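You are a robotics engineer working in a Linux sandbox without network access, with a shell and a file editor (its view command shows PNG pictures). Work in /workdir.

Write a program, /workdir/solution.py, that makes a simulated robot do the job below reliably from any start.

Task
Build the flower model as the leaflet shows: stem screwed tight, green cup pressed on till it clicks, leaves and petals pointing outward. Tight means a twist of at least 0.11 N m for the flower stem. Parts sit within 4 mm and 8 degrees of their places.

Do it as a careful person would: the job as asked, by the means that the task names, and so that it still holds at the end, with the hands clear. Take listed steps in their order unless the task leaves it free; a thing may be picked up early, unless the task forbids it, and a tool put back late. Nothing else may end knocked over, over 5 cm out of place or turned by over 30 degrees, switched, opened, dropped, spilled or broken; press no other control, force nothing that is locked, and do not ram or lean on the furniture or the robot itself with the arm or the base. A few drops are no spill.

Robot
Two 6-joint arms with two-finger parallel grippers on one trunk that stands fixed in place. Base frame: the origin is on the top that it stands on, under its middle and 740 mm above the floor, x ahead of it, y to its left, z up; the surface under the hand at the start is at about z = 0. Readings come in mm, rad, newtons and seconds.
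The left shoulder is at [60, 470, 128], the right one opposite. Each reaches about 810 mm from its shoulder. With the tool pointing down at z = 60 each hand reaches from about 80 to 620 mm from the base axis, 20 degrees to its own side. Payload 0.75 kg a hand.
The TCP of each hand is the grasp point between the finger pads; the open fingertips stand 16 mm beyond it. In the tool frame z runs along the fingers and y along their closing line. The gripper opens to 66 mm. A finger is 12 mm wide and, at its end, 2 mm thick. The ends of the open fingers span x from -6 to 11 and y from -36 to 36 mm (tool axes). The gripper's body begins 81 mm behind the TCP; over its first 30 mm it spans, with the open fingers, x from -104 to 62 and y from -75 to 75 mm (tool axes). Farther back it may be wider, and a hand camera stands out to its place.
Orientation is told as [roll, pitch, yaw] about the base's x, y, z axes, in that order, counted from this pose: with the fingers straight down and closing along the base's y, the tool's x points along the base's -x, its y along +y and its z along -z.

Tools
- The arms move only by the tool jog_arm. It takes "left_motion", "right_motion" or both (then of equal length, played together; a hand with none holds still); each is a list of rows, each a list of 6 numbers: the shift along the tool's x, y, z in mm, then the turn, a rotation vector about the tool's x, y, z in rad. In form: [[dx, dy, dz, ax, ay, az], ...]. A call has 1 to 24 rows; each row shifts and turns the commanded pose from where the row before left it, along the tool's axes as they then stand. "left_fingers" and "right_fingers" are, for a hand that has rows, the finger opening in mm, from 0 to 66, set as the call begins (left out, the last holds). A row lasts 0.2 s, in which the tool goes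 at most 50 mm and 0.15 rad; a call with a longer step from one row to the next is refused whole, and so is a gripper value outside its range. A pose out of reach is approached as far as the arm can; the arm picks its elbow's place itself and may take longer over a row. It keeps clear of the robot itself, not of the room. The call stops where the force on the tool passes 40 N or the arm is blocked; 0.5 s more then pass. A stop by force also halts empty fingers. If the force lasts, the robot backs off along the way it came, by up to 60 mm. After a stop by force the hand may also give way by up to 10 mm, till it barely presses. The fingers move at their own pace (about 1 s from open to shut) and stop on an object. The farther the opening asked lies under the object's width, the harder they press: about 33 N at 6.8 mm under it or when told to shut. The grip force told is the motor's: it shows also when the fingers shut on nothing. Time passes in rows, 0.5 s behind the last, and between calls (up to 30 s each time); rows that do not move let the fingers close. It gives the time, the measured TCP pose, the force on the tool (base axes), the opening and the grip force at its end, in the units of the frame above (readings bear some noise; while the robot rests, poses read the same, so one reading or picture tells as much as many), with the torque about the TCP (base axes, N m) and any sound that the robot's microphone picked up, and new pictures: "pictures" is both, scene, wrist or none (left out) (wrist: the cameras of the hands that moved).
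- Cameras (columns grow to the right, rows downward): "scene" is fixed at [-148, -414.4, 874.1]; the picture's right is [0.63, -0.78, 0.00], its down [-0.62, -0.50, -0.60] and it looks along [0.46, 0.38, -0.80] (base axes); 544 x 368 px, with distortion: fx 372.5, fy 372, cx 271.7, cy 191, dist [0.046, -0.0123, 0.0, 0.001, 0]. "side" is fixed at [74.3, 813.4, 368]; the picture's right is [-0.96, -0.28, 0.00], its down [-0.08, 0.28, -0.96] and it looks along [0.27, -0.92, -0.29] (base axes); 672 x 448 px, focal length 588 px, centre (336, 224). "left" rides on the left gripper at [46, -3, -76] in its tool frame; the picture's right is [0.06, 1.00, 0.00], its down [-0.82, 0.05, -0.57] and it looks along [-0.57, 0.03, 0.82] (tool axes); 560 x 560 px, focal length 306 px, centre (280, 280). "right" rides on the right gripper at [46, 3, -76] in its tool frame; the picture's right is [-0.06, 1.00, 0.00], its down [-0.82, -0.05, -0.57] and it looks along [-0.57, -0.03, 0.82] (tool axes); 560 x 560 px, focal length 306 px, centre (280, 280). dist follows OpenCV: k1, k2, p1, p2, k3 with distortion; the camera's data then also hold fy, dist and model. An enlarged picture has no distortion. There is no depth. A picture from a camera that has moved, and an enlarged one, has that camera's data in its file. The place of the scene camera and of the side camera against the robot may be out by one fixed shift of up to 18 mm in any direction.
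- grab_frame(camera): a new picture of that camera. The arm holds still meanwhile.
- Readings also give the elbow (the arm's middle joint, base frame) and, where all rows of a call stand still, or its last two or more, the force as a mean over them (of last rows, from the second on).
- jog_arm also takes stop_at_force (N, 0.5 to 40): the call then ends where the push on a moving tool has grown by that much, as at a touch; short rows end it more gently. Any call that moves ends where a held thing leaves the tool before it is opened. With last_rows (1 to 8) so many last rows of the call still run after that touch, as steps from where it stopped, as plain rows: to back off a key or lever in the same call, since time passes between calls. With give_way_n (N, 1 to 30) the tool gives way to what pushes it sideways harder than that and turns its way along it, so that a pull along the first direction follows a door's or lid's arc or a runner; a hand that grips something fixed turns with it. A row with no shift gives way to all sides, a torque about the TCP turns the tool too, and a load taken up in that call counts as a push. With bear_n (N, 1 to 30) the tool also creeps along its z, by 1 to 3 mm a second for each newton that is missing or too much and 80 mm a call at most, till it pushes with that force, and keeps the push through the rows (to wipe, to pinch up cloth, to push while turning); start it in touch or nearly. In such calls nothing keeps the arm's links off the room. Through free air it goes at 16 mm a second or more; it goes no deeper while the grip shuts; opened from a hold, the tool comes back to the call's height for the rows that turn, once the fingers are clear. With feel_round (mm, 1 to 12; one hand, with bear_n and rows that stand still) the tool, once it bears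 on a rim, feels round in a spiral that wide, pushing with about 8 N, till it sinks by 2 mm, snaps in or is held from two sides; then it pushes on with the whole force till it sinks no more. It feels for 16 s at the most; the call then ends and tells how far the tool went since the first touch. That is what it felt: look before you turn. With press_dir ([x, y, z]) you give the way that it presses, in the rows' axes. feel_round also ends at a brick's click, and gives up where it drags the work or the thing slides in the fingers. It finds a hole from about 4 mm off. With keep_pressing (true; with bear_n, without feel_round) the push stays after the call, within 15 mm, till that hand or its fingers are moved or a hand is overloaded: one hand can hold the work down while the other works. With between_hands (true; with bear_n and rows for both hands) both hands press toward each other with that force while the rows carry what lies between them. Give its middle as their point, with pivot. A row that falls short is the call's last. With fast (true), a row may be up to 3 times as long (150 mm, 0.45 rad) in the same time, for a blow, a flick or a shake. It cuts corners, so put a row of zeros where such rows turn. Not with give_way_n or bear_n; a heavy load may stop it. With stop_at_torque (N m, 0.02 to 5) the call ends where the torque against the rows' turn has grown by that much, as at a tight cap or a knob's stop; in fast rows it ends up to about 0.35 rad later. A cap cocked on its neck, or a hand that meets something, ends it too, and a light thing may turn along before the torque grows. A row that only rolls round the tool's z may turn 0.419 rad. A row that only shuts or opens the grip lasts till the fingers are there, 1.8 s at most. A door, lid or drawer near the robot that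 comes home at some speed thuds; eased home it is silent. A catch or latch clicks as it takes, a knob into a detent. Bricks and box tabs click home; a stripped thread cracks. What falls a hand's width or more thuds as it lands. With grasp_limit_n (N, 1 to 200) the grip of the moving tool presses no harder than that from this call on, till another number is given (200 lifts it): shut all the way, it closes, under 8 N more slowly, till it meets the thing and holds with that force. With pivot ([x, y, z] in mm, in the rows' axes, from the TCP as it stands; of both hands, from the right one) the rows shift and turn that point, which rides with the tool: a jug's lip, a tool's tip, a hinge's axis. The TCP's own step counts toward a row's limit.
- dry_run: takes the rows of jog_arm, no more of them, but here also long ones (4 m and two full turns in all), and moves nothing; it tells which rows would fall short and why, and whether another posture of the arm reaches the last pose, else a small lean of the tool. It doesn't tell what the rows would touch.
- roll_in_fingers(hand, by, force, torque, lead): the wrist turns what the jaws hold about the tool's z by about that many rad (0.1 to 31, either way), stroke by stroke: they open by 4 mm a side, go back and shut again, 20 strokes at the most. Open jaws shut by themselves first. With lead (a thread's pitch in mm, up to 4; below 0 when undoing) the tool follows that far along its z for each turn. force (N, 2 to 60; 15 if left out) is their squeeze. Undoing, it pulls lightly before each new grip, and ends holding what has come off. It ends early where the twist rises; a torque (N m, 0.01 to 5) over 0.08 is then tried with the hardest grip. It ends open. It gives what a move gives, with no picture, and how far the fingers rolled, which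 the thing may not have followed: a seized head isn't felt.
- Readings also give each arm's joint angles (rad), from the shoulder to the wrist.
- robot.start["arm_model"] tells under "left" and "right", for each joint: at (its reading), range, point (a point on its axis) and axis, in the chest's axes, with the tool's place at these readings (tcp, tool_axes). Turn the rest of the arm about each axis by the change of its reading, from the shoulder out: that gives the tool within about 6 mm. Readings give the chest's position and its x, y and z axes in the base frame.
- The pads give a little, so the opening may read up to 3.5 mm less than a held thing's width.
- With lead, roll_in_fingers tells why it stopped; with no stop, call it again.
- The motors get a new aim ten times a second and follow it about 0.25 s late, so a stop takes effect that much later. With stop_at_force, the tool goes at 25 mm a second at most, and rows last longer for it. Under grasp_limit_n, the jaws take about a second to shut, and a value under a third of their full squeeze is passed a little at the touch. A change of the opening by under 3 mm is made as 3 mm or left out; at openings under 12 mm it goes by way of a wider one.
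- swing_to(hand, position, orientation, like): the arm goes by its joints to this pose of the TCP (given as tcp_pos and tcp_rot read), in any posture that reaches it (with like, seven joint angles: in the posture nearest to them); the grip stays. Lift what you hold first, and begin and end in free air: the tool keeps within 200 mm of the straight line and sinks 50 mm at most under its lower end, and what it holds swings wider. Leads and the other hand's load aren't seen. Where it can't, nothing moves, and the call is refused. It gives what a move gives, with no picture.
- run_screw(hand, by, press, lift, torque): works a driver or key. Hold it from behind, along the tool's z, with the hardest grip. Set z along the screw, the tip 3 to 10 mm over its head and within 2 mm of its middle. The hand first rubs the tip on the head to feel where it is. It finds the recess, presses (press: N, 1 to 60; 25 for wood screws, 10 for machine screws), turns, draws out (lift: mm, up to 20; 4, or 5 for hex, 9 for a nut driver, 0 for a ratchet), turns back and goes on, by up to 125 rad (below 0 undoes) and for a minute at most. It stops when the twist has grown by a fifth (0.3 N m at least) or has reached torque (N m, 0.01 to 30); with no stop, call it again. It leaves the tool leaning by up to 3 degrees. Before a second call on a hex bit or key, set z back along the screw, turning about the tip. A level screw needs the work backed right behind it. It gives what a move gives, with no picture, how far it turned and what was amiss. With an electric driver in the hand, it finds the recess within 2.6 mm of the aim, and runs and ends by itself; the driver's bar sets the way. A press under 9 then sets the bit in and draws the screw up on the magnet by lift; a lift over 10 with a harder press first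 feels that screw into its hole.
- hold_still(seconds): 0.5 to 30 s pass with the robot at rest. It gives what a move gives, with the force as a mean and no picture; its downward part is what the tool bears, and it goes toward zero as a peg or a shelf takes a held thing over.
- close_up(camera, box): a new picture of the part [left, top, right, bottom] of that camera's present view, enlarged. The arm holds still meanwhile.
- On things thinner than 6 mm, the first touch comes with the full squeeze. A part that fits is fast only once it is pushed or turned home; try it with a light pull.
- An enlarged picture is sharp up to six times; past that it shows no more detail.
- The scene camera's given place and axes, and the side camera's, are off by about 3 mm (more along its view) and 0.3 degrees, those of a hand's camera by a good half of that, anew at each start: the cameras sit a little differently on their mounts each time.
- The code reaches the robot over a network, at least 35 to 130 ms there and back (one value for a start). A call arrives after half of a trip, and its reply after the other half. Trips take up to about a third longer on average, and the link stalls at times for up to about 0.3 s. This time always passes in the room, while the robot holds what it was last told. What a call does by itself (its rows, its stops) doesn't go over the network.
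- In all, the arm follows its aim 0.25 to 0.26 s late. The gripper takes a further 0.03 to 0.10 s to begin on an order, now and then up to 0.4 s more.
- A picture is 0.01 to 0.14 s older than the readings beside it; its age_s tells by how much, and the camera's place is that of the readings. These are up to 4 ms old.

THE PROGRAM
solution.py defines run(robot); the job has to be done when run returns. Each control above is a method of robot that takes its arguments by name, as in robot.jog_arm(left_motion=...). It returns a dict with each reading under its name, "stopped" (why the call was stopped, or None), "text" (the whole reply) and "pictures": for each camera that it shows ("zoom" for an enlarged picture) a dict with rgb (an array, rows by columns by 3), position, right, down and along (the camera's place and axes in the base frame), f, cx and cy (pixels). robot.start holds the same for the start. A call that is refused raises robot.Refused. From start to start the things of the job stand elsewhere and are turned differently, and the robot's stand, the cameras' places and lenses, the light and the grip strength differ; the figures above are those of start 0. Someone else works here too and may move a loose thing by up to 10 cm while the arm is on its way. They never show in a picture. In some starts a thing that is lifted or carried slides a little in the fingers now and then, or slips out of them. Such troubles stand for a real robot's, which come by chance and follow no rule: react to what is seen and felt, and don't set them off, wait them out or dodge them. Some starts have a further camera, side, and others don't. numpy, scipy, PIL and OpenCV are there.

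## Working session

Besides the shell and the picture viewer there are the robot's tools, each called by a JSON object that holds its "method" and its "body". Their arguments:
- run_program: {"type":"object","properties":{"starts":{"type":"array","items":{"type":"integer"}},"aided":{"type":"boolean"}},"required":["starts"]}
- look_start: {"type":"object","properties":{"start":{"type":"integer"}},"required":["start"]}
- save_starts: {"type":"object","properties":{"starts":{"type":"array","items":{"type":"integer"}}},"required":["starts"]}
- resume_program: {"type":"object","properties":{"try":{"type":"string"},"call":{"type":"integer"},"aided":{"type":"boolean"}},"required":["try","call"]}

Start 0 reads:
time: 0.0
left_tcp_pos: [287.2, 25.7, 225.4]
left_tcp_rot: [0.016, 0.007, -0.006]
left_ft_force: [-0.1, 1.1, -0.7]
left_moment: [0.01, -0.01, -0.04]
left_finger_gap: 65.9
left_grasp_force: 0.0
left_joint angles: [1.098, 0.572, 0.0, 0.737, 0.0, 1.848, 1.093]
left_elbow: [156.9, 280.9, 347.9]
right_tcp_pos: [401.2, -428.9, 266.4]
right_tcp_rot: [-0.001, 0.014, 0.002]
right_ft_force: [0.1, -0.3, -0.1]
right_moment: [0.01, 0.04, 0.0]
right_finger_gap: 65.9
right_grasp_force: 0.1
right_joint angles: [0.12, -0.035, 0.0, 1.485, 0.0, 1.707, 0.119]
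right_elbow: [108.9, -464.1, 430.1]
chest position: [0.0, 0.1, 127.8]
chest axes: [[1.0, 0.0, 0.0], [0.0, 1.0, 0.0], [0.0, 0.0, 1.0]]
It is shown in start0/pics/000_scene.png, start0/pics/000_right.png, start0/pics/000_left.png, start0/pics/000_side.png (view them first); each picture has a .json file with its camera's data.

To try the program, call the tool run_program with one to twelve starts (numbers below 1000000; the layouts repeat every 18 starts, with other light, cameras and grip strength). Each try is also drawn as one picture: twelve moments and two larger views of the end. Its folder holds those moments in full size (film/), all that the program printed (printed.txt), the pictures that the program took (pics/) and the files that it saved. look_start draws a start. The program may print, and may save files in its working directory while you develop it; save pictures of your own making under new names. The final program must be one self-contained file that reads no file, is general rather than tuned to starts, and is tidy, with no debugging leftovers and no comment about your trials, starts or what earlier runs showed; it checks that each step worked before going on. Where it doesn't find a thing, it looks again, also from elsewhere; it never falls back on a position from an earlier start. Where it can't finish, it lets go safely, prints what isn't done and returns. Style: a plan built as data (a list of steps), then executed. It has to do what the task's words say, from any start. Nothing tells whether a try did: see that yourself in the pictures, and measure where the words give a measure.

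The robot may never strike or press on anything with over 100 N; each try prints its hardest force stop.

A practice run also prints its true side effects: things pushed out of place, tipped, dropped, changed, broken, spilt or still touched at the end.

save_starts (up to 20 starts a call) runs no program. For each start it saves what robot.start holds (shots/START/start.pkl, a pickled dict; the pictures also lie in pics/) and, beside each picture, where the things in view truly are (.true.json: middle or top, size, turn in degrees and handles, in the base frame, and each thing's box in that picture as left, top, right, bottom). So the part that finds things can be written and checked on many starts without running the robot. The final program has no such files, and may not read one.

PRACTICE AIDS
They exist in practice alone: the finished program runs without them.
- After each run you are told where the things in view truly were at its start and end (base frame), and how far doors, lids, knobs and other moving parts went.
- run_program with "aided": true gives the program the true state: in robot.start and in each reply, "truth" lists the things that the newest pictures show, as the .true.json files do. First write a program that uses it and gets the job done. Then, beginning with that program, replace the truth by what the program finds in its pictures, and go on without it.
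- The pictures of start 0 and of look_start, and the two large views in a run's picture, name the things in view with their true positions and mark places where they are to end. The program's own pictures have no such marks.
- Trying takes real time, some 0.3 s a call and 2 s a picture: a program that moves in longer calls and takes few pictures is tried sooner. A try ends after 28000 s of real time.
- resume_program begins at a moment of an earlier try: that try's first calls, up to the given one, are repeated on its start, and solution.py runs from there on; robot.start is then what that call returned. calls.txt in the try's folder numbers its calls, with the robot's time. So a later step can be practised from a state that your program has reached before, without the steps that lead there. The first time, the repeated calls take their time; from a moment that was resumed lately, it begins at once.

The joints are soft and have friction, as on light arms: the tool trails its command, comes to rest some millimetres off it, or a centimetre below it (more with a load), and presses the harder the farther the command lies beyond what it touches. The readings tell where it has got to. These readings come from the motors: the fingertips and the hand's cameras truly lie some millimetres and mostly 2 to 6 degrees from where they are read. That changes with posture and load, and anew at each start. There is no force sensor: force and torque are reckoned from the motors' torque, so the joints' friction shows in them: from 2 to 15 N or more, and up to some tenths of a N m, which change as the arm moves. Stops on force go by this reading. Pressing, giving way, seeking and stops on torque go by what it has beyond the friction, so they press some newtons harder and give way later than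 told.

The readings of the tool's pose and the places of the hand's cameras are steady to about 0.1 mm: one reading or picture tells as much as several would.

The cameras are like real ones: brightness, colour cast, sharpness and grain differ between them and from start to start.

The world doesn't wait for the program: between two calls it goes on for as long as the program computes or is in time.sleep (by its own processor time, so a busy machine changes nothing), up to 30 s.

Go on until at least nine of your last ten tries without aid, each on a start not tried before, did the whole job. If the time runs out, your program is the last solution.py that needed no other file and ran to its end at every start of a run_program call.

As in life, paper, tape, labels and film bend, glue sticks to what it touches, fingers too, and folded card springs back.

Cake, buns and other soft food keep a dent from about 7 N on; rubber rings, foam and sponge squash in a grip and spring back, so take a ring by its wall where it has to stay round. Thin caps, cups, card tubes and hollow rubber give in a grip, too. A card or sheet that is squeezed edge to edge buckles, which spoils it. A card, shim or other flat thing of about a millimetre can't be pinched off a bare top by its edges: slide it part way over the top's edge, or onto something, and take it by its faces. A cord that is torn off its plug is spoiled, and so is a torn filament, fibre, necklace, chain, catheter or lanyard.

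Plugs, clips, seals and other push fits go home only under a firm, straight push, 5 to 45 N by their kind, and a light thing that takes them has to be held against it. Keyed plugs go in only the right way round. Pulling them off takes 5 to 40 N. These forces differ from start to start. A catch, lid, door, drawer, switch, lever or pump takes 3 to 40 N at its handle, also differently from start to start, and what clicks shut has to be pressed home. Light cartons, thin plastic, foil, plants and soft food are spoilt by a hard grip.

```bash
cd /workdir; ls -laR . | head -50; cat start0/pics/*.json; nproc; free -g; python3 -V
```

```text
.:
total 16
drwxr-xr-x  4 agent agent 4096 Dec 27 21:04 .
drwxr-xr-x 22 root  root  4096 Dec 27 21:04 ..
drwxr-xr-x  2 agent agent 4096 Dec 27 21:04 pics
drwxr-xr-x  3 agent agent 4096 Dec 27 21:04 start0

./pics:
total 8
drwxr-xr-x 2 agent agent 4096 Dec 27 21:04 .
drwxr-xr-x 4 agent agent 4096 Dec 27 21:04 ..

./start0:
total 12
drwxr-xr-x 3 agent agent 4096 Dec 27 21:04 .
drwxr-xr-x 4 agent agent 4096 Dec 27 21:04 ..
drwxr-xr-x 2 agent agent 4096 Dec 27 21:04 pics

./start0/pics:
total 1560
drwxr-xr-x 2 agent agent   4096 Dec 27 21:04 .
drwxr-xr-x 3 agent agent   4096 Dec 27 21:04 ..
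-rw-r--r-- 1 agent agent    193 Jan  1  1970 000_left.json
-rw-r--r-- 1 agent agent 413260 Jan  1  1970 000_left.png
-rw-r--r-- 1 agent agent    198 Jan  1  1970 000_right.json
-rw-r--r-- 1 agent agent 324934 Jan  1  1970 000_right.png
-rw-r--r-- 1 agent agent    268 Jan  1  1970 000_scene.json
-rw-r--r-- 1 agent agent 326470 Jan  1  1970 000_scene.png
-rw-r--r-- 1 agent agent    195 Jan  1  1970 000_side.json
-rw-r--r-- 1 agent agent 502178 Jan  1  1970 000_side.png
{"position": [241.1, 21.9, 301.1], "right": [-0.0543, 0.9984, 0.0153], "down": [0.821, 0.0358, 0.5699], "along": [0.5685, 0.0435, -0.8216], "f": 306.4, "cx": 280.0, "cy": 280.0, "age_s": 0.019}{"position": [355.3, -426.2, 343.2], "right": [0.0582, 0.9983, -0.0031], "down": [0.8248, -0.0463, 0.5635], "along": [0.5624, -0.0353, -0.8261], "f": 306.4, "cx": 280.0, "cy": 280.0, "age_s": 0.016}{"position": [-148.0, -414.4, 874.1], "right": [0.6288, -0.7776, 0.0], "down": [-0.624, -0.5046, -0.5967], "along": [0.464, 0.3752, -0.8024], "f": 372.5, "cx": 271.7, "cy": 191.0, "fy": 372.0, "dist": [0.046, -0.0123, 0.0, 0.001, 0], "model": "radial", "age_s": 0.117}{"position": [74.3, 813.4, 368.0], "right": [-0.9606, -0.2779, 0.0], "down": [-0.0811, 0.2804, -0.9564], "along": [0.2658, -0.9188, -0.2919], "f": 587.9, "cx": 336.0, "cy": 224.0, "age_s": 0.088}2
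               total        used        free      shared  buff/cache   available
Mem:               3           0           3           0           0           3
Swap:              0           0           0
Python 3.13.15
```

View /workdir/start0/pics/000_scene.png

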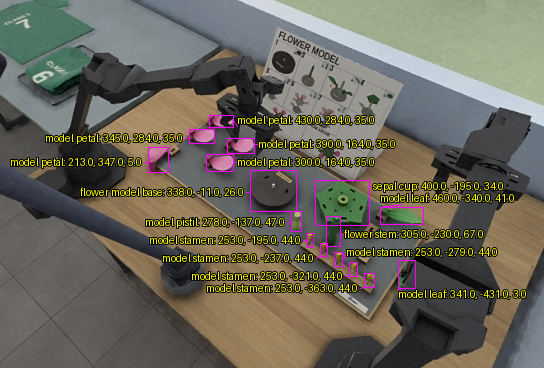

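View /workdir/start0/pics/000_right.png

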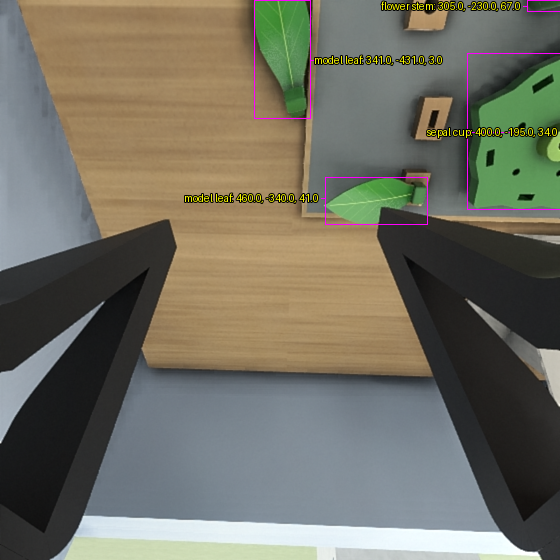

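View /workdir/start0/pics/000_left.png

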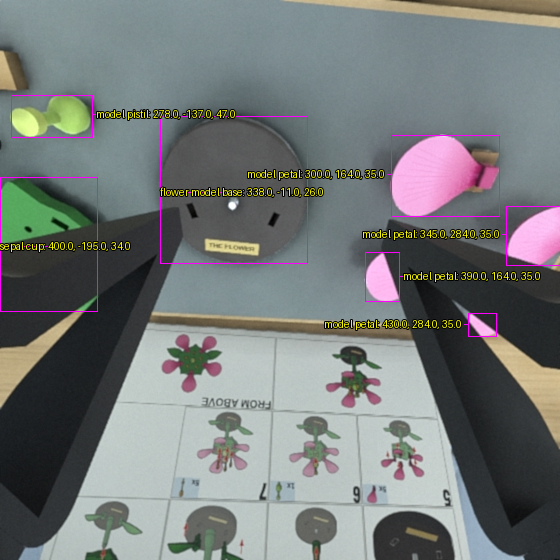

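View /workdir/start0/pics/000_side.png

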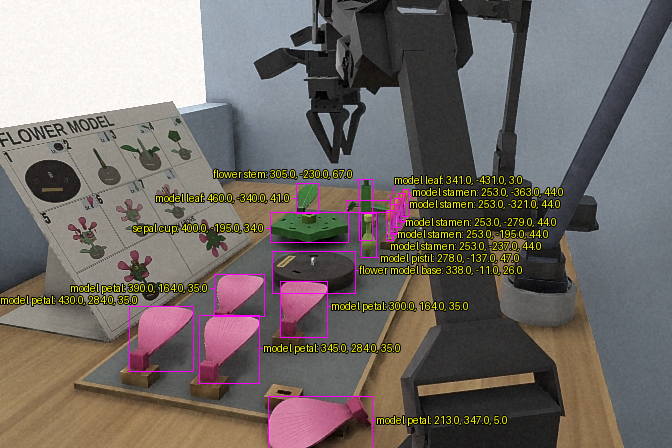

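{"method": "save_starts", "body": {"starts": [0,1,2,3,4,5,6,7,8,9,10,11,12,13,14,15,16,17]}}

```text
shots/0: start.pkl, pics/000_scene.true.json, pics/000_right.true.json, pics/000_left.true.json, pics/000_side.true.json
shots/1: start.pkl, pics/000_scene.true.json, pics/000_right.true.json, pics/000_left.true.json, pics/000_side.true.json
shots/2: start.pkl, pics/000_scene.true.json, pics/000_right.true.json, pics/000_left.true.json, pics/000_side.true.json
shots/3: start.pkl, pics/000_scene.true.json, pics/000_right.true.json, pics/000_left.true.json, pics/000_side.true.json
shots/4: start.pkl, pics/000_scene.true.json, pics/000_right.true.json, pics/000_left.true.json, pics/000_side.true.json
shots/5: start.pkl, pics/000_scene.true.json, pics/000_right.true.json, pics/000_left.true.json, pics/000_side.true.json
shots/6: start.pkl, pics/000_scene.true.json, pics/000_right.true.json, pics/000_left.true.json, pics/000_side.true.json
shots/7: start.pkl, pics/000_scene.true.json, pics/000_right.true.json, pics/000_left.true.json, pics/000_side.true.json
shots/8: start.pkl, pics/000_scene.true.json, pics/000_right.true.json, pics/000_left.true.json, pics/000_side.true.json
shots/9: start.pkl, pics/000_scene.true.json, pics/000_right.true.json, pics/000_left.true.json, pics/000_side.true.json
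shots/10: start.pkl, pics/000_scene.true.json, pics/000_right.true.json, pics/000_left.true.json, pics/000_side.true.json
shots/11: start.pkl, pics/000_scene.true.json, pics/000_right.true.json, pics/000_left.true.json, pics/000_side.true.json
shots/12: start.pkl, pics/000_scene.true.json, pics/000_right.true.json, pics/000_left.true.json, pics/000_side.true.json
shots/13: start.pkl, pics/000_scene.true.json, pics/000_right.true.json, pics/000_left.true.json, pics/000_side.true.json
shots/14: start.pkl, pics/000_scene.true.json, pics/000_right.true.json, pics/000_left.true.json, pics/000_side.true.json
shots/15: start.pkl, pics/000_scene.true.json, pics/000_right.true.json, pics/000_left.true.json, pics/000_side.true.json
shots/16: start.pkl, pics/000_scene.true.json, pics/000_right.true.json, pics/000_left.true.json, pics/000_side.true.json
shots/17: start.pkl, pics/000_scene.true.json, pics/000_right.true.json, pics/000_left.true.json, pics/000_side.true.json
```

```bash
cd /workdir; ls shots/0/pics; python3 -c "
import json,pickle
for c in ['scene','left','right','side']:
    d=json.load(open(f'shots/0/pics/000_{c}.true.json'))
    print(c); 
    print(json.dumps(d)[:6000])
s=pickle.load(open('shots/0/start.pkl','rb'))
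for k,v in s.items():
    if k!='pictures': print(k,v)
for k,v in s['pictures'].items(): print(k,{a:b for a,b in v.items() if a!='rgb'})
"; pip list 2>/dev/null
```

```text
000_left.json
000_left.png
000_left.true.json
000_right.json
000_right.png
000_right.true.json
000_scene.json
000_scene.png
000_scene.true.json
000_side.json
000_side.png
000_side.true.json
scene
{"time_s": 0.0, "things": [{"name": "flower model base", "centre": [338.0, -11.0, 26.0], "size": [132.0, 132.0, 36.0], "yaw": 87.0, "tilt": 0, "foot_top_z": [8.0, 44.0], "box": [250, 170, 296, 211]}, {"name": "model petal", "centre": [213.0, 347.0, 5.0], "size": [92.0, 62.0, 55.0], "yaw": 25.0, "tilt": 33, "foot_top_z": [-48.0, 58.0], "box": [148, 147, 168, 172]}, {"name": "model petal", "centre": [345.0, 284.0, 35.0], "size": [92.0, 62.0, 55.0], "yaw": -90.0, "tilt": 3, "foot_top_z": [5.0, 64.0], "box": [189, 129, 214, 143]}, {"name": "model petal", "centre": [430.0, 284.0, 35.0], "size": [92.0, 62.0, 55.0], "yaw": -90.0, "tilt": 3, "foot_top_z": [5.0, 64.0], "box": [209, 115, 233, 127]}, {"name": "model petal", "centre": [300.0, 164.0, 35.0], "size": [92.0, 62.0, 55.0], "yaw": -90.0, "tilt": 3, "foot_top_z": [5.0, 64.0], "box": [206, 154, 233, 171]}, {"name": "model petal", "centre": [390.0, 164.0, 35.0], "size": [92.0, 62.0, 55.0], "yaw": -90.0, "tilt": 3, "foot_top_z": [5.0, 64.0], "box": [227, 138, 254, 153]}, {"name": "model leaf", "centre": [460.0, -340.0, 41.0], "size": [100.0, 44.0, 68.0], "yaw": -90.0, "tilt": 3, "foot_top_z": [5.0, 78.0], "box": [380, 207, 423, 224]}, {"name": "model leaf", "centre": [341.0, -431.0, 3.0], "size": [100.0, 44.0, 68.0], "yaw": -166.0, "tilt": 35, "foot_top_z": [-53.0, 60.0], "box": [398, 260, 415, 288]}, {"name": "model stamen", "centre": [253.0, -195.0, 44.0], "size":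 [14.0, 14.0, 70.0], "yaw": -90.0, "tilt": 0, "foot_top_z": [9.0, 79.0], "box": [307, 233, 313, 247]}, {"name": "model stamen", "centre": [253.0, -237.0, 44.0], "size": [14.0, 14.0, 70.0], "yaw": -90.0, "tilt": 0, "foot_top_z": [9.0, 79.0], "box": [320, 243, 327, 256]}, {"name": "model stamen", "centre": [253.0, -279.0, 44.0], "size": [14.0, 14.0, 70.0], "yaw": -90.0, "tilt": 0, "foot_top_z": [9.0, 79.0], "box": [334, 252, 342, 266]}, {"name": "model stamen", "centre": [253.0, -321.0, 44.0], "size": [14.0, 14.0, 70.0], "yaw": -90.0, "tilt": 0, "foot_top_z": [9.0, 79.0], "box": [349, 262, 357, 276]}, {"name": "model stamen", "centre": [253.0, -363.0, 44.0], "size": [14.0, 14.0, 70.0], "yaw": -90.0, "tilt": 0, "foot_top_z": [9.0, 79.0], "box": [364, 273, 374, 287]}, {"name": "model pistil", "centre": [278.0, -137.0, 47.0], "size": [26.0, 26.0, 78.0], "yaw": 37.0, "tilt": 0, "foot_top_z": [8.0, 86.0], "box": [291, 211, 301, 231]}, {"name": "flower stem", "centre": [305.0, -230.0, 67.0], "size": [26.0, 26.0, 117.0], "yaw": -90.0, "tilt": 0, "foot_top_z": [8.0, 125.0], "box": [326, 216, 340, 246]}, {"name": "sepal cup", "centre": [400.0, -195.0, 34.0], "size": [148.0, 141.0, 51.0], "yaw": -90.0, "tilt": 0, "foot_top_z": [8.0, 59.0], "box": [315, 180, 369, 225]}]}
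left
{"time_s": 0.0, "things": [{"name": "flower model base", "centre": [338.0, -11.0, 26.0], "size": [132.0, 132.0, 36.0], "yaw": 87.0, "tilt": 0, "foot_top_z": [8.0, 44.0], "box": [160, 116, 307, 263]}, {"name": "model petal", "centre": [213.0, 347.0, 5.0], "size": [92.0, 62.0, 55.0], "yaw": 25.0, "tilt": 33, "foot_top_z": [-48.0, 58.0]}, {"name": "model petal", "centre": [345.0, 284.0, 35.0], "size": [92.0, 62.0, 55.0], "yaw": -90.0, "tilt": 3, "foot_top_z": [5.0, 64.0], "box": [506, 206, 560, 265]}, {"name": "model petal", "centre": [430.0, 284.0, 35.0], "size": [92.0, 62.0, 55.0], "yaw": -90.0, "tilt": 3, "foot_top_z": [5.0, 64.0], "box": [468, 313, 496, 336]}, {"name": "model petal", "centre": [300.0, 164.0, 35.0], "size": [92.0, 62.0, 55.0], "yaw": -90.0, "tilt": 3, "foot_top_z": [5.0, 64.0], "box": [391, 135, 499, 216]}, {"name": "model petal", "centre": [390.0, 164.0, 35.0], "size": [92.0, 62.0, 55.0], "yaw": -90.0, "tilt": 3, "foot_top_z": [5.0, 64.0], "box": [365, 252, 399, 301]}, {"name": "model leaf", "centre": [460.0, -340.0, 41.0], "size": [100.0, 44.0, 68.0], "yaw": -90.0, "tilt": 3, "foot_top_z": [5.0, 78.0]}, {"name": "model leaf", "centre": [341.0, -431.0, 3.0], "size": [100.0, 44.0, 68.0], "yaw": -166.0, "tilt": 35, "foot_top_z": [-53.0, 60.0]}, {"name": "model stamen", "centre": [253.0, -195.0, 44.0], "size": [14.0, 14.0, 70.0], "yaw": -90.0, "tilt": 0, "foot_top_z": [9.0, 79.0]}, {"name": "model stamen", "centre": [253.0, -237.0, 44.0], "size": [14.0, 14.0, 70.0], "yaw": -90.0, "tilt": 0, "foot_top_z": [9.0, 79.0]}, {"name": "model stamen", "centre": [253.0, -279.0, 44.0], "size": [14.0, 14.0, 70.0], "yaw": -90.0, "tilt": 0, "foot_top_z": [9.0, 79.0]}, {"name": "model stamen", "centre": [253.0, -321.0, 44.0], "size": [14.0, 14.0, 70.0], "yaw": -90.0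, "tilt": 0, "foot_top_z": [9.0, 79.0]}, {"name": "model stamen", "centre": [253.0, -363.0, 44.0], "size": [14.0, 14.0, 70.0], "yaw": -90.0, "tilt": 0, "foot_top_z": [9.0, 79.0]}, {"name": "model pistil", "centre": [278.0, -137.0, 47.0], "size": [26.0, 26.0, 78.0], "yaw": 37.0, "tilt": 0, "foot_top_z": [8.0, 86.0], "box": [11, 95, 92, 137]}, {"name": "flower stem", "centre": [305.0, -230.0, 67.0], "size": [26.0, 26.0, 117.0], "yaw": -90.0, "tilt": 0, "foot_top_z": [8.0, 125.0]}, {"name": "sepal cup", "centre": [400.0, -195.0, 34.0], "size": [148.0, 141.0, 51.0], "yaw": -90.0, "tilt": 0, "foot_top_z": [8.0, 59.0], "box": [0, 177, 97, 311]}]}
right
{"time_s": 0.0, "things": [{"name": "flower model base", "centre": [338.0, -11.0, 26.0], "size": [132.0, 132.0, 36.0], "yaw": 87.0, "tilt": 0, "foot_top_z": [8.0, 44.0]}, {"name": "model petal", "centre": [213.0, 347.0, 5.0], "size": [92.0, 62.0, 55.0], "yaw": 25.0, "tilt": 33, "foot_top_z": [-48.0, 58.0]}, {"name": "model petal", "centre": [345.0, 284.0, 35.0], "size": [92.0, 62.0, 55.0], "yaw": -90.0, "tilt": 3, "foot_top_z": [5.0, 64.0]}, {"name": "model petal", "centre": [430.0, 284.0, 35.0], "size": [92.0, 62.0, 55.0], "yaw": -90.0, "tilt": 3, "foot_top_z": [5.0, 64.0]}, {"name": "model petal", "centre": [300.0, 164.0, 35.0], "size": [92.0, 62.0, 55.0], "yaw": -90.0, "tilt": 3, "foot_top_z": [5.0, 64.0]}, {"name": "model petal", "centre": [390.0, 164.0, 35.0], "size": [92.0, 62.0, 55.0], "yaw": -90.0, "tilt": 3, "foot_top_z": [5.0, 64.0]}, {"name": "model leaf", "centre": [460.0, -340.0, 41.0], "size": [100.0, 44.0, 68.0], "yaw": -90.0, "tilt": 3, "foot_top_z": [5.0, 78.0], "box": [325, 177, 427, 224]}, {"name": "model leaf", "centre": [341.0, -431.0, 3.0], "size": [100.0, 44.0, 68.0], "yaw": -166.0, "tilt": 35, "foot_top_z":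 [-53.0, 60.0], "box": [254, 0, 310, 118]}, {"name": "model stamen", "centre": [253.0, -195.0, 44.0], "size": [14.0, 14.0, 70.0], "yaw": -90.0, "tilt": 0, "foot_top_z": [9.0, 79.0]}, {"name": "model stamen", "centre": [253.0, -237.0, 44.0], "size": [14.0, 14.0, 70.0], "yaw": -90.0, "tilt": 0, "foot_top_z": [9.0, 79.0]}, {"name": "model stamen", "centre": [253.0, -279.0, 44.0], "size": [14.0, 14.0, 70.0], "yaw": -90.0, "tilt": 0, "foot_top_z": [9.0, 79.0]}, {"name": "model stamen", "centre": [253.0, -321.0, 44.0], "size": [14.0, 14.0, 70.0], "yaw": -90.0, "tilt": 0, "foot_top_z": [9.0, 79.0]}, {"name": "model stamen", "centre": [253.0, -363.0, 44.0], "size": [14.0, 14.0, 70.0], "yaw": -90.0, "tilt": 0, "foot_top_z": [9.0, 79.0]}, {"name": "model pistil", "centre": [278.0, -137.0, 47.0], "size": [26.0, 26.0, 78.0], "yaw": 37.0, "tilt": 0, "foot_top_z": [8.0, 86.0]}, {"name": "flower stem", "centre": [305.0, -230.0, 67.0], "size": [26.0, 26.0, 117.0], "yaw": -90.0, "tilt": 0, "foot_top_z": [8.0, 125.0], "box": [527, 0, 560, 11]}, {"name": "sepal cup", "centre": [400.0, -195.0, 34.0], "size": [148.0, 141.0, 51.0], "yaw": -90.0, "tilt": 0, "foot_top_z": [8.0, 59.0], "box": [467, 53, 560, 209]}]}
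side
{"time_s": 0.0, "things": [{"name": "flower model base", "centre": [338.0, -11.0, 26.0], "size": [132.0, 132.0, 36.0], "yaw": 87.0, "tilt": 0, "foot_top_z": [8.0, 44.0], "box": [272, 251, 355, 293]}, {"name": "model petal", "centre": [213.0, 347.0, 5.0], "size": [92.0, 62.0, 55.0], "yaw": 25.0, "tilt": 33, "foot_top_z": [-48.0, 58.0], "box": [268, 396, 372, 448]}, {"name": "model petal", "centre": [345.0, 284.0, 35.0], "size": [92.0, 62.0, 55.0], "yaw": -90.0, "tilt": 3, "foot_top_z": [5.0, 64.0], "box": [199, 315, 259, 383]}, {"name": "model petal", "centre": [430.0, 284.0, 35.0], "size": [92.0, 62.0, 55.0], "yaw": -90.0, "tilt": 3, "foot_top_z": [5.0, 64.0], "box": [129, 306, 193, 371]}, {"name": "model petal", "centre": [300.0, 164.0, 35.0], "size": [92.0, 62.0, 55.0], "yaw": -90.0, "tilt": 3, "foot_top_z": [5.0, 64.0], "box": [280, 281, 327, 337]}, {"name": "model petal", "centre": [390.0, 164.0, 35.0], "size": [92.0, 62.0, 55.0], "yaw": -90.0, "tilt": 3, "foot_top_z": [5.0, 64.0], "box": [214, 274, 264, 316]}, {"name": "model leaf", "centre": [460.0, -340.0, 41.0], "size": [100.0, 44.0, 68.0], "yaw": -90.0, "tilt": 3, "foot_top_z": [5.0, 78.0], "box": [296, 183, 318, 213]}, {"name": "model leaf", "centre": [341.0, -431.0, 3.0], "size": [100.0, 44.0, 68.0], "yaw": -166.0, "tilt": 35, "foot_top_z": [-53.0, 60.0], "box": [346, 200, 390, 212]}, {"name": "model stamen", "centre": [253.0, -195.0, 44.0], "size": [14.0, 14.0, 70.0], "yaw": -90.0, "tilt": 0, "foot_top_z": [9.0, 79.0], "box": [386, 210, 393, 240]}, {"name": "model stamen", "centre": [253.0, -237.0, 44.0], "size": [14.0, 14.0, 70.0], "yaw": -90.0, "tilt": 0, "foot_top_z": [9.0, 79.0], "box": [390, 204, 397, 233]}, {"name": "model stamen", "centre": [253.0, -279.0, 44.0], "size": [14.0, 14.0, 70.0], "yaw":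 -90.0, "tilt": 0, "foot_top_z": [9.0, 79.0], "box": [394, 198, 401, 227]}, {"name": "model stamen", "centre": [253.0, -321.0, 44.0], "size": [14.0, 14.0, 70.0], "yaw": -90.0, "tilt": 0, "foot_top_z": [9.0, 79.0], "box": [398, 193, 405, 221]}, {"name": "model stamen", "centre": [253.0, -363.0, 44.0], "size": [14.0, 14.0, 70.0], "yaw": -90.0, "tilt": 0, "foot_top_z": [9.0, 79.0], "box": [402, 189, 408, 216]}, {"name": "model pistil", "centre": [278.0, -137.0, 47.0], "size": [26.0, 26.0, 78.0], "yaw": 37.0, "tilt": 0, "foot_top_z": [8.0, 86.0], "box": [361, 213, 376, 257]}, {"name": "flower stem", "centre": [305.0, -230.0, 67.0], "size": [26.0, 26.0, 117.0], "yaw": -90.0, "tilt": 0, "foot_top_z": [8.0, 125.0], "box": [359, 179, 372, 240]}, {"name": "sepal cup", "centre": [400.0, -195.0, 34.0], "size": [148.0, 141.0, 51.0], "yaw": -90.0, "tilt": 0, "foot_top_z": [8.0, 59.0], "box": [270, 212, 348, 242]}]}
stopped None
text time: 0.0
left_tcp_pos: [287.2, 25.7, 225.4]
left_tcp_rot: [0.016, 0.007, -0.006]
left_ft_force: [-0.1, 1.1, -0.7]
left_moment: [0.01, -0.01, -0.04]
left_finger_gap: 65.9
left_grasp_force: 0.0
left_joint angles: [1.098, 0.572, 0.0, 0.737, 0.0, 1.848, 1.093]
left_elbow: [156.9, 280.9, 347.9]
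right_tcp_pos: [401.2, -428.9, 266.4]
right_tcp_rot: [-0.001, 0.014, 0.002]
right_ft_force: [0.1, -0.3, -0.1]
right_moment: [0.01, 0.04, 0.0]
right_finger_gap: 65.9
right_grasp_force: 0.1
right_joint angles: [0.12, -0.035, 0.0, 1.485, 0.0, 1.707, 0.119]
right_elbow: [108.9, -464.1, 430.1]
chest position: [0.0, 0.1, 127.8]
chest axes: [[1.0, 0.0, 0.0], [0.0, 1.0, 0.0], [0.0, 0.0, 1.0]]
time 0.0
left_tcp_pos [287.2, 25.7, 225.4]
left_tcp_rot [0.016, 0.007, -0.006]
left_ft_force [-0.1, 1.1, -0.7]
left_moment [0.01, -0.01, -0.04]
left_finger_gap 65.9
left_grasp_force 0.0
left_joint angles [1.098, 0.572, 0.0, 0.737, 0.0, 1.848, 1.093]
left_elbow [156.9, 280.9, 347.9]
right_tcp_pos [401.2, -428.9, 266.4]
right_tcp_rot [-0.001, 0.014, 0.002]
right_ft_force [0.1, -0.3, -0.1]
right_moment [0.01, 0.04, 0.0]
right_finger_gap 65.9
right_grasp_force 0.1
right_joint angles [0.12, -0.035, 0.0, 1.485, 0.0, 1.707, 0.119]
right_elbow [108.9, -464.1, 430.1]
chest position [0.0, 0.1, 127.8]
chest axes [[1.0, 0.0, 0.0], [0.0, 1.0, 0.0], [0.0, 0.0, 1.0]]
arm_model {'left': {'at': [1.09834, 0.57299, 0.0, 0.7374, 0.00017, 1.84865, 1.0917], 'range': [[-3.05433, 3.05433], [-1.81514, 1.22173], [0.0, 0.0], [0.03491, 3.10669], [-3.05433, 3.05433], [-1.8326, 2.19911], [-3.05433, 3.05433]], 'point': [[60.0, 470.0, -48.0], [60.0, 470.0, 0.0], [60.0, 470.0, 0.0], [156.8, 280.6, 219.8], [244.7, 108.5, 271.3], [288.7, 22.5, 297.1], [287.9, 24.1, 192.4]], 'axis': [[0.0, 0.0, -1.0], [0.8904, 0.4551, 0.0], [0.0, 0.0, 0.0], [0.8904, 0.4551, 0.0], [-0.4398, 0.8604, -0.2575], [0.8905, 0.4551, -0.0002], [0.0081, -0.0155, 0.9998]], 'slides': [False, False, False, False, False, False, False], 'tcp': [287.2, 25.6, 97.4], 'tool_axes': [[-1.0, 0.0057, 0.0074], [0.0058, 0.9999, 0.0154], [-0.0073, 0.0155, -0.9999]]}, 'right':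 {'at': [0.12043, -0.03543, 0.0, 1.48562, -0.00035, 1.70658, 0.11798], 'range': [[-3.05433, 3.05433], [-1.81514, 1.22173], [0.0, 0.0], [0.03491, 3.10669], [-3.05433, 3.05433], [-1.8326, 2.19911], [-3.05433, 3.05433]], 'point': [[60.0, -470.0, -48.0], [60.0, -470.0, 0.0], [60.0, -470.0, 0.0], [108.5, -464.1, 302.0], [305.7, -440.3, 326.0], [404.2, -428.3, 338.0], [402.6, -428.6, 233.3]], 'axis': [[0.0, 0.0, 1.0], [-0.1201, 0.9928, 0.0], [0.0, 0.0, 0.0], [-0.1201, 0.9928, 0.0], [0.9856, 0.1193, 0.1202], [-0.1201, 0.9928, -0.0003], [-0.0151, -0.0021, -0.9999]], 'slides': [False, False, False, False, False, False, False], 'tcp': [401.3, -428.8, 138.3], 'tool_axes': [[-0.9999, -0.0015, 0.0143], [-0.0015, 1.0, -0.0021], [-0.0143, -0.0021, -0.9999]]}}
scene {'position': array([-148. , -414.4,  874.1]), 'right': array([ 0.6288, -0.7776,  0.    ]), 'down': array([-0.624 , -0.5046, -0.5967]), 'along': array([ 0.464 ,  0.3752, -0.8024]), 'f': 372.5, 'cx': 271.7, 'cy': 191.0, 'fy': 372.0, 'dist': array([ 0.046 , -0.0123,  0.    ,  0.001 ,  0.    ]), 'model': 'radial', 'age_s': 0.117}
right {'position': array([ 355.3, -426.2,  343.2]), 'right': array([ 0.0582,  0.9983, -0.0031]), 'down': array([ 0.8248, -0.0463,  0.5635]), 'along': array([ 0.5624, -0.0353, -0.8261]), 'f': 306.4, 'cx': 280.0, 'cy': 280.0, 'age_s': 0.016}
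left {'position': array([241.1,  21.9, 301.1]), 'right': array([-0.0543,  0.9984,  0.0153]), 'down': array([0.821 , 0.0358, 0.5699]), 'along': array([ 0.5685,  0.0435, -0.8216]), 'f': 306.4, 'cx': 280.0, 'cy': 280.0, 'age_s': 0.019}
side {'position': array([ 74.3, 813.4, 368. ]), 'right': array([-0.9606, -0.2779,  0.    ]), 'down': array([-0.0811,  0.2804, -0.9564]), 'along': array([ 0.2658, -0.9188, -0.2919]), 'f': 587.9, 'cx': 336.0, 'cy': 224.0, 'age_s': 0.088}
```

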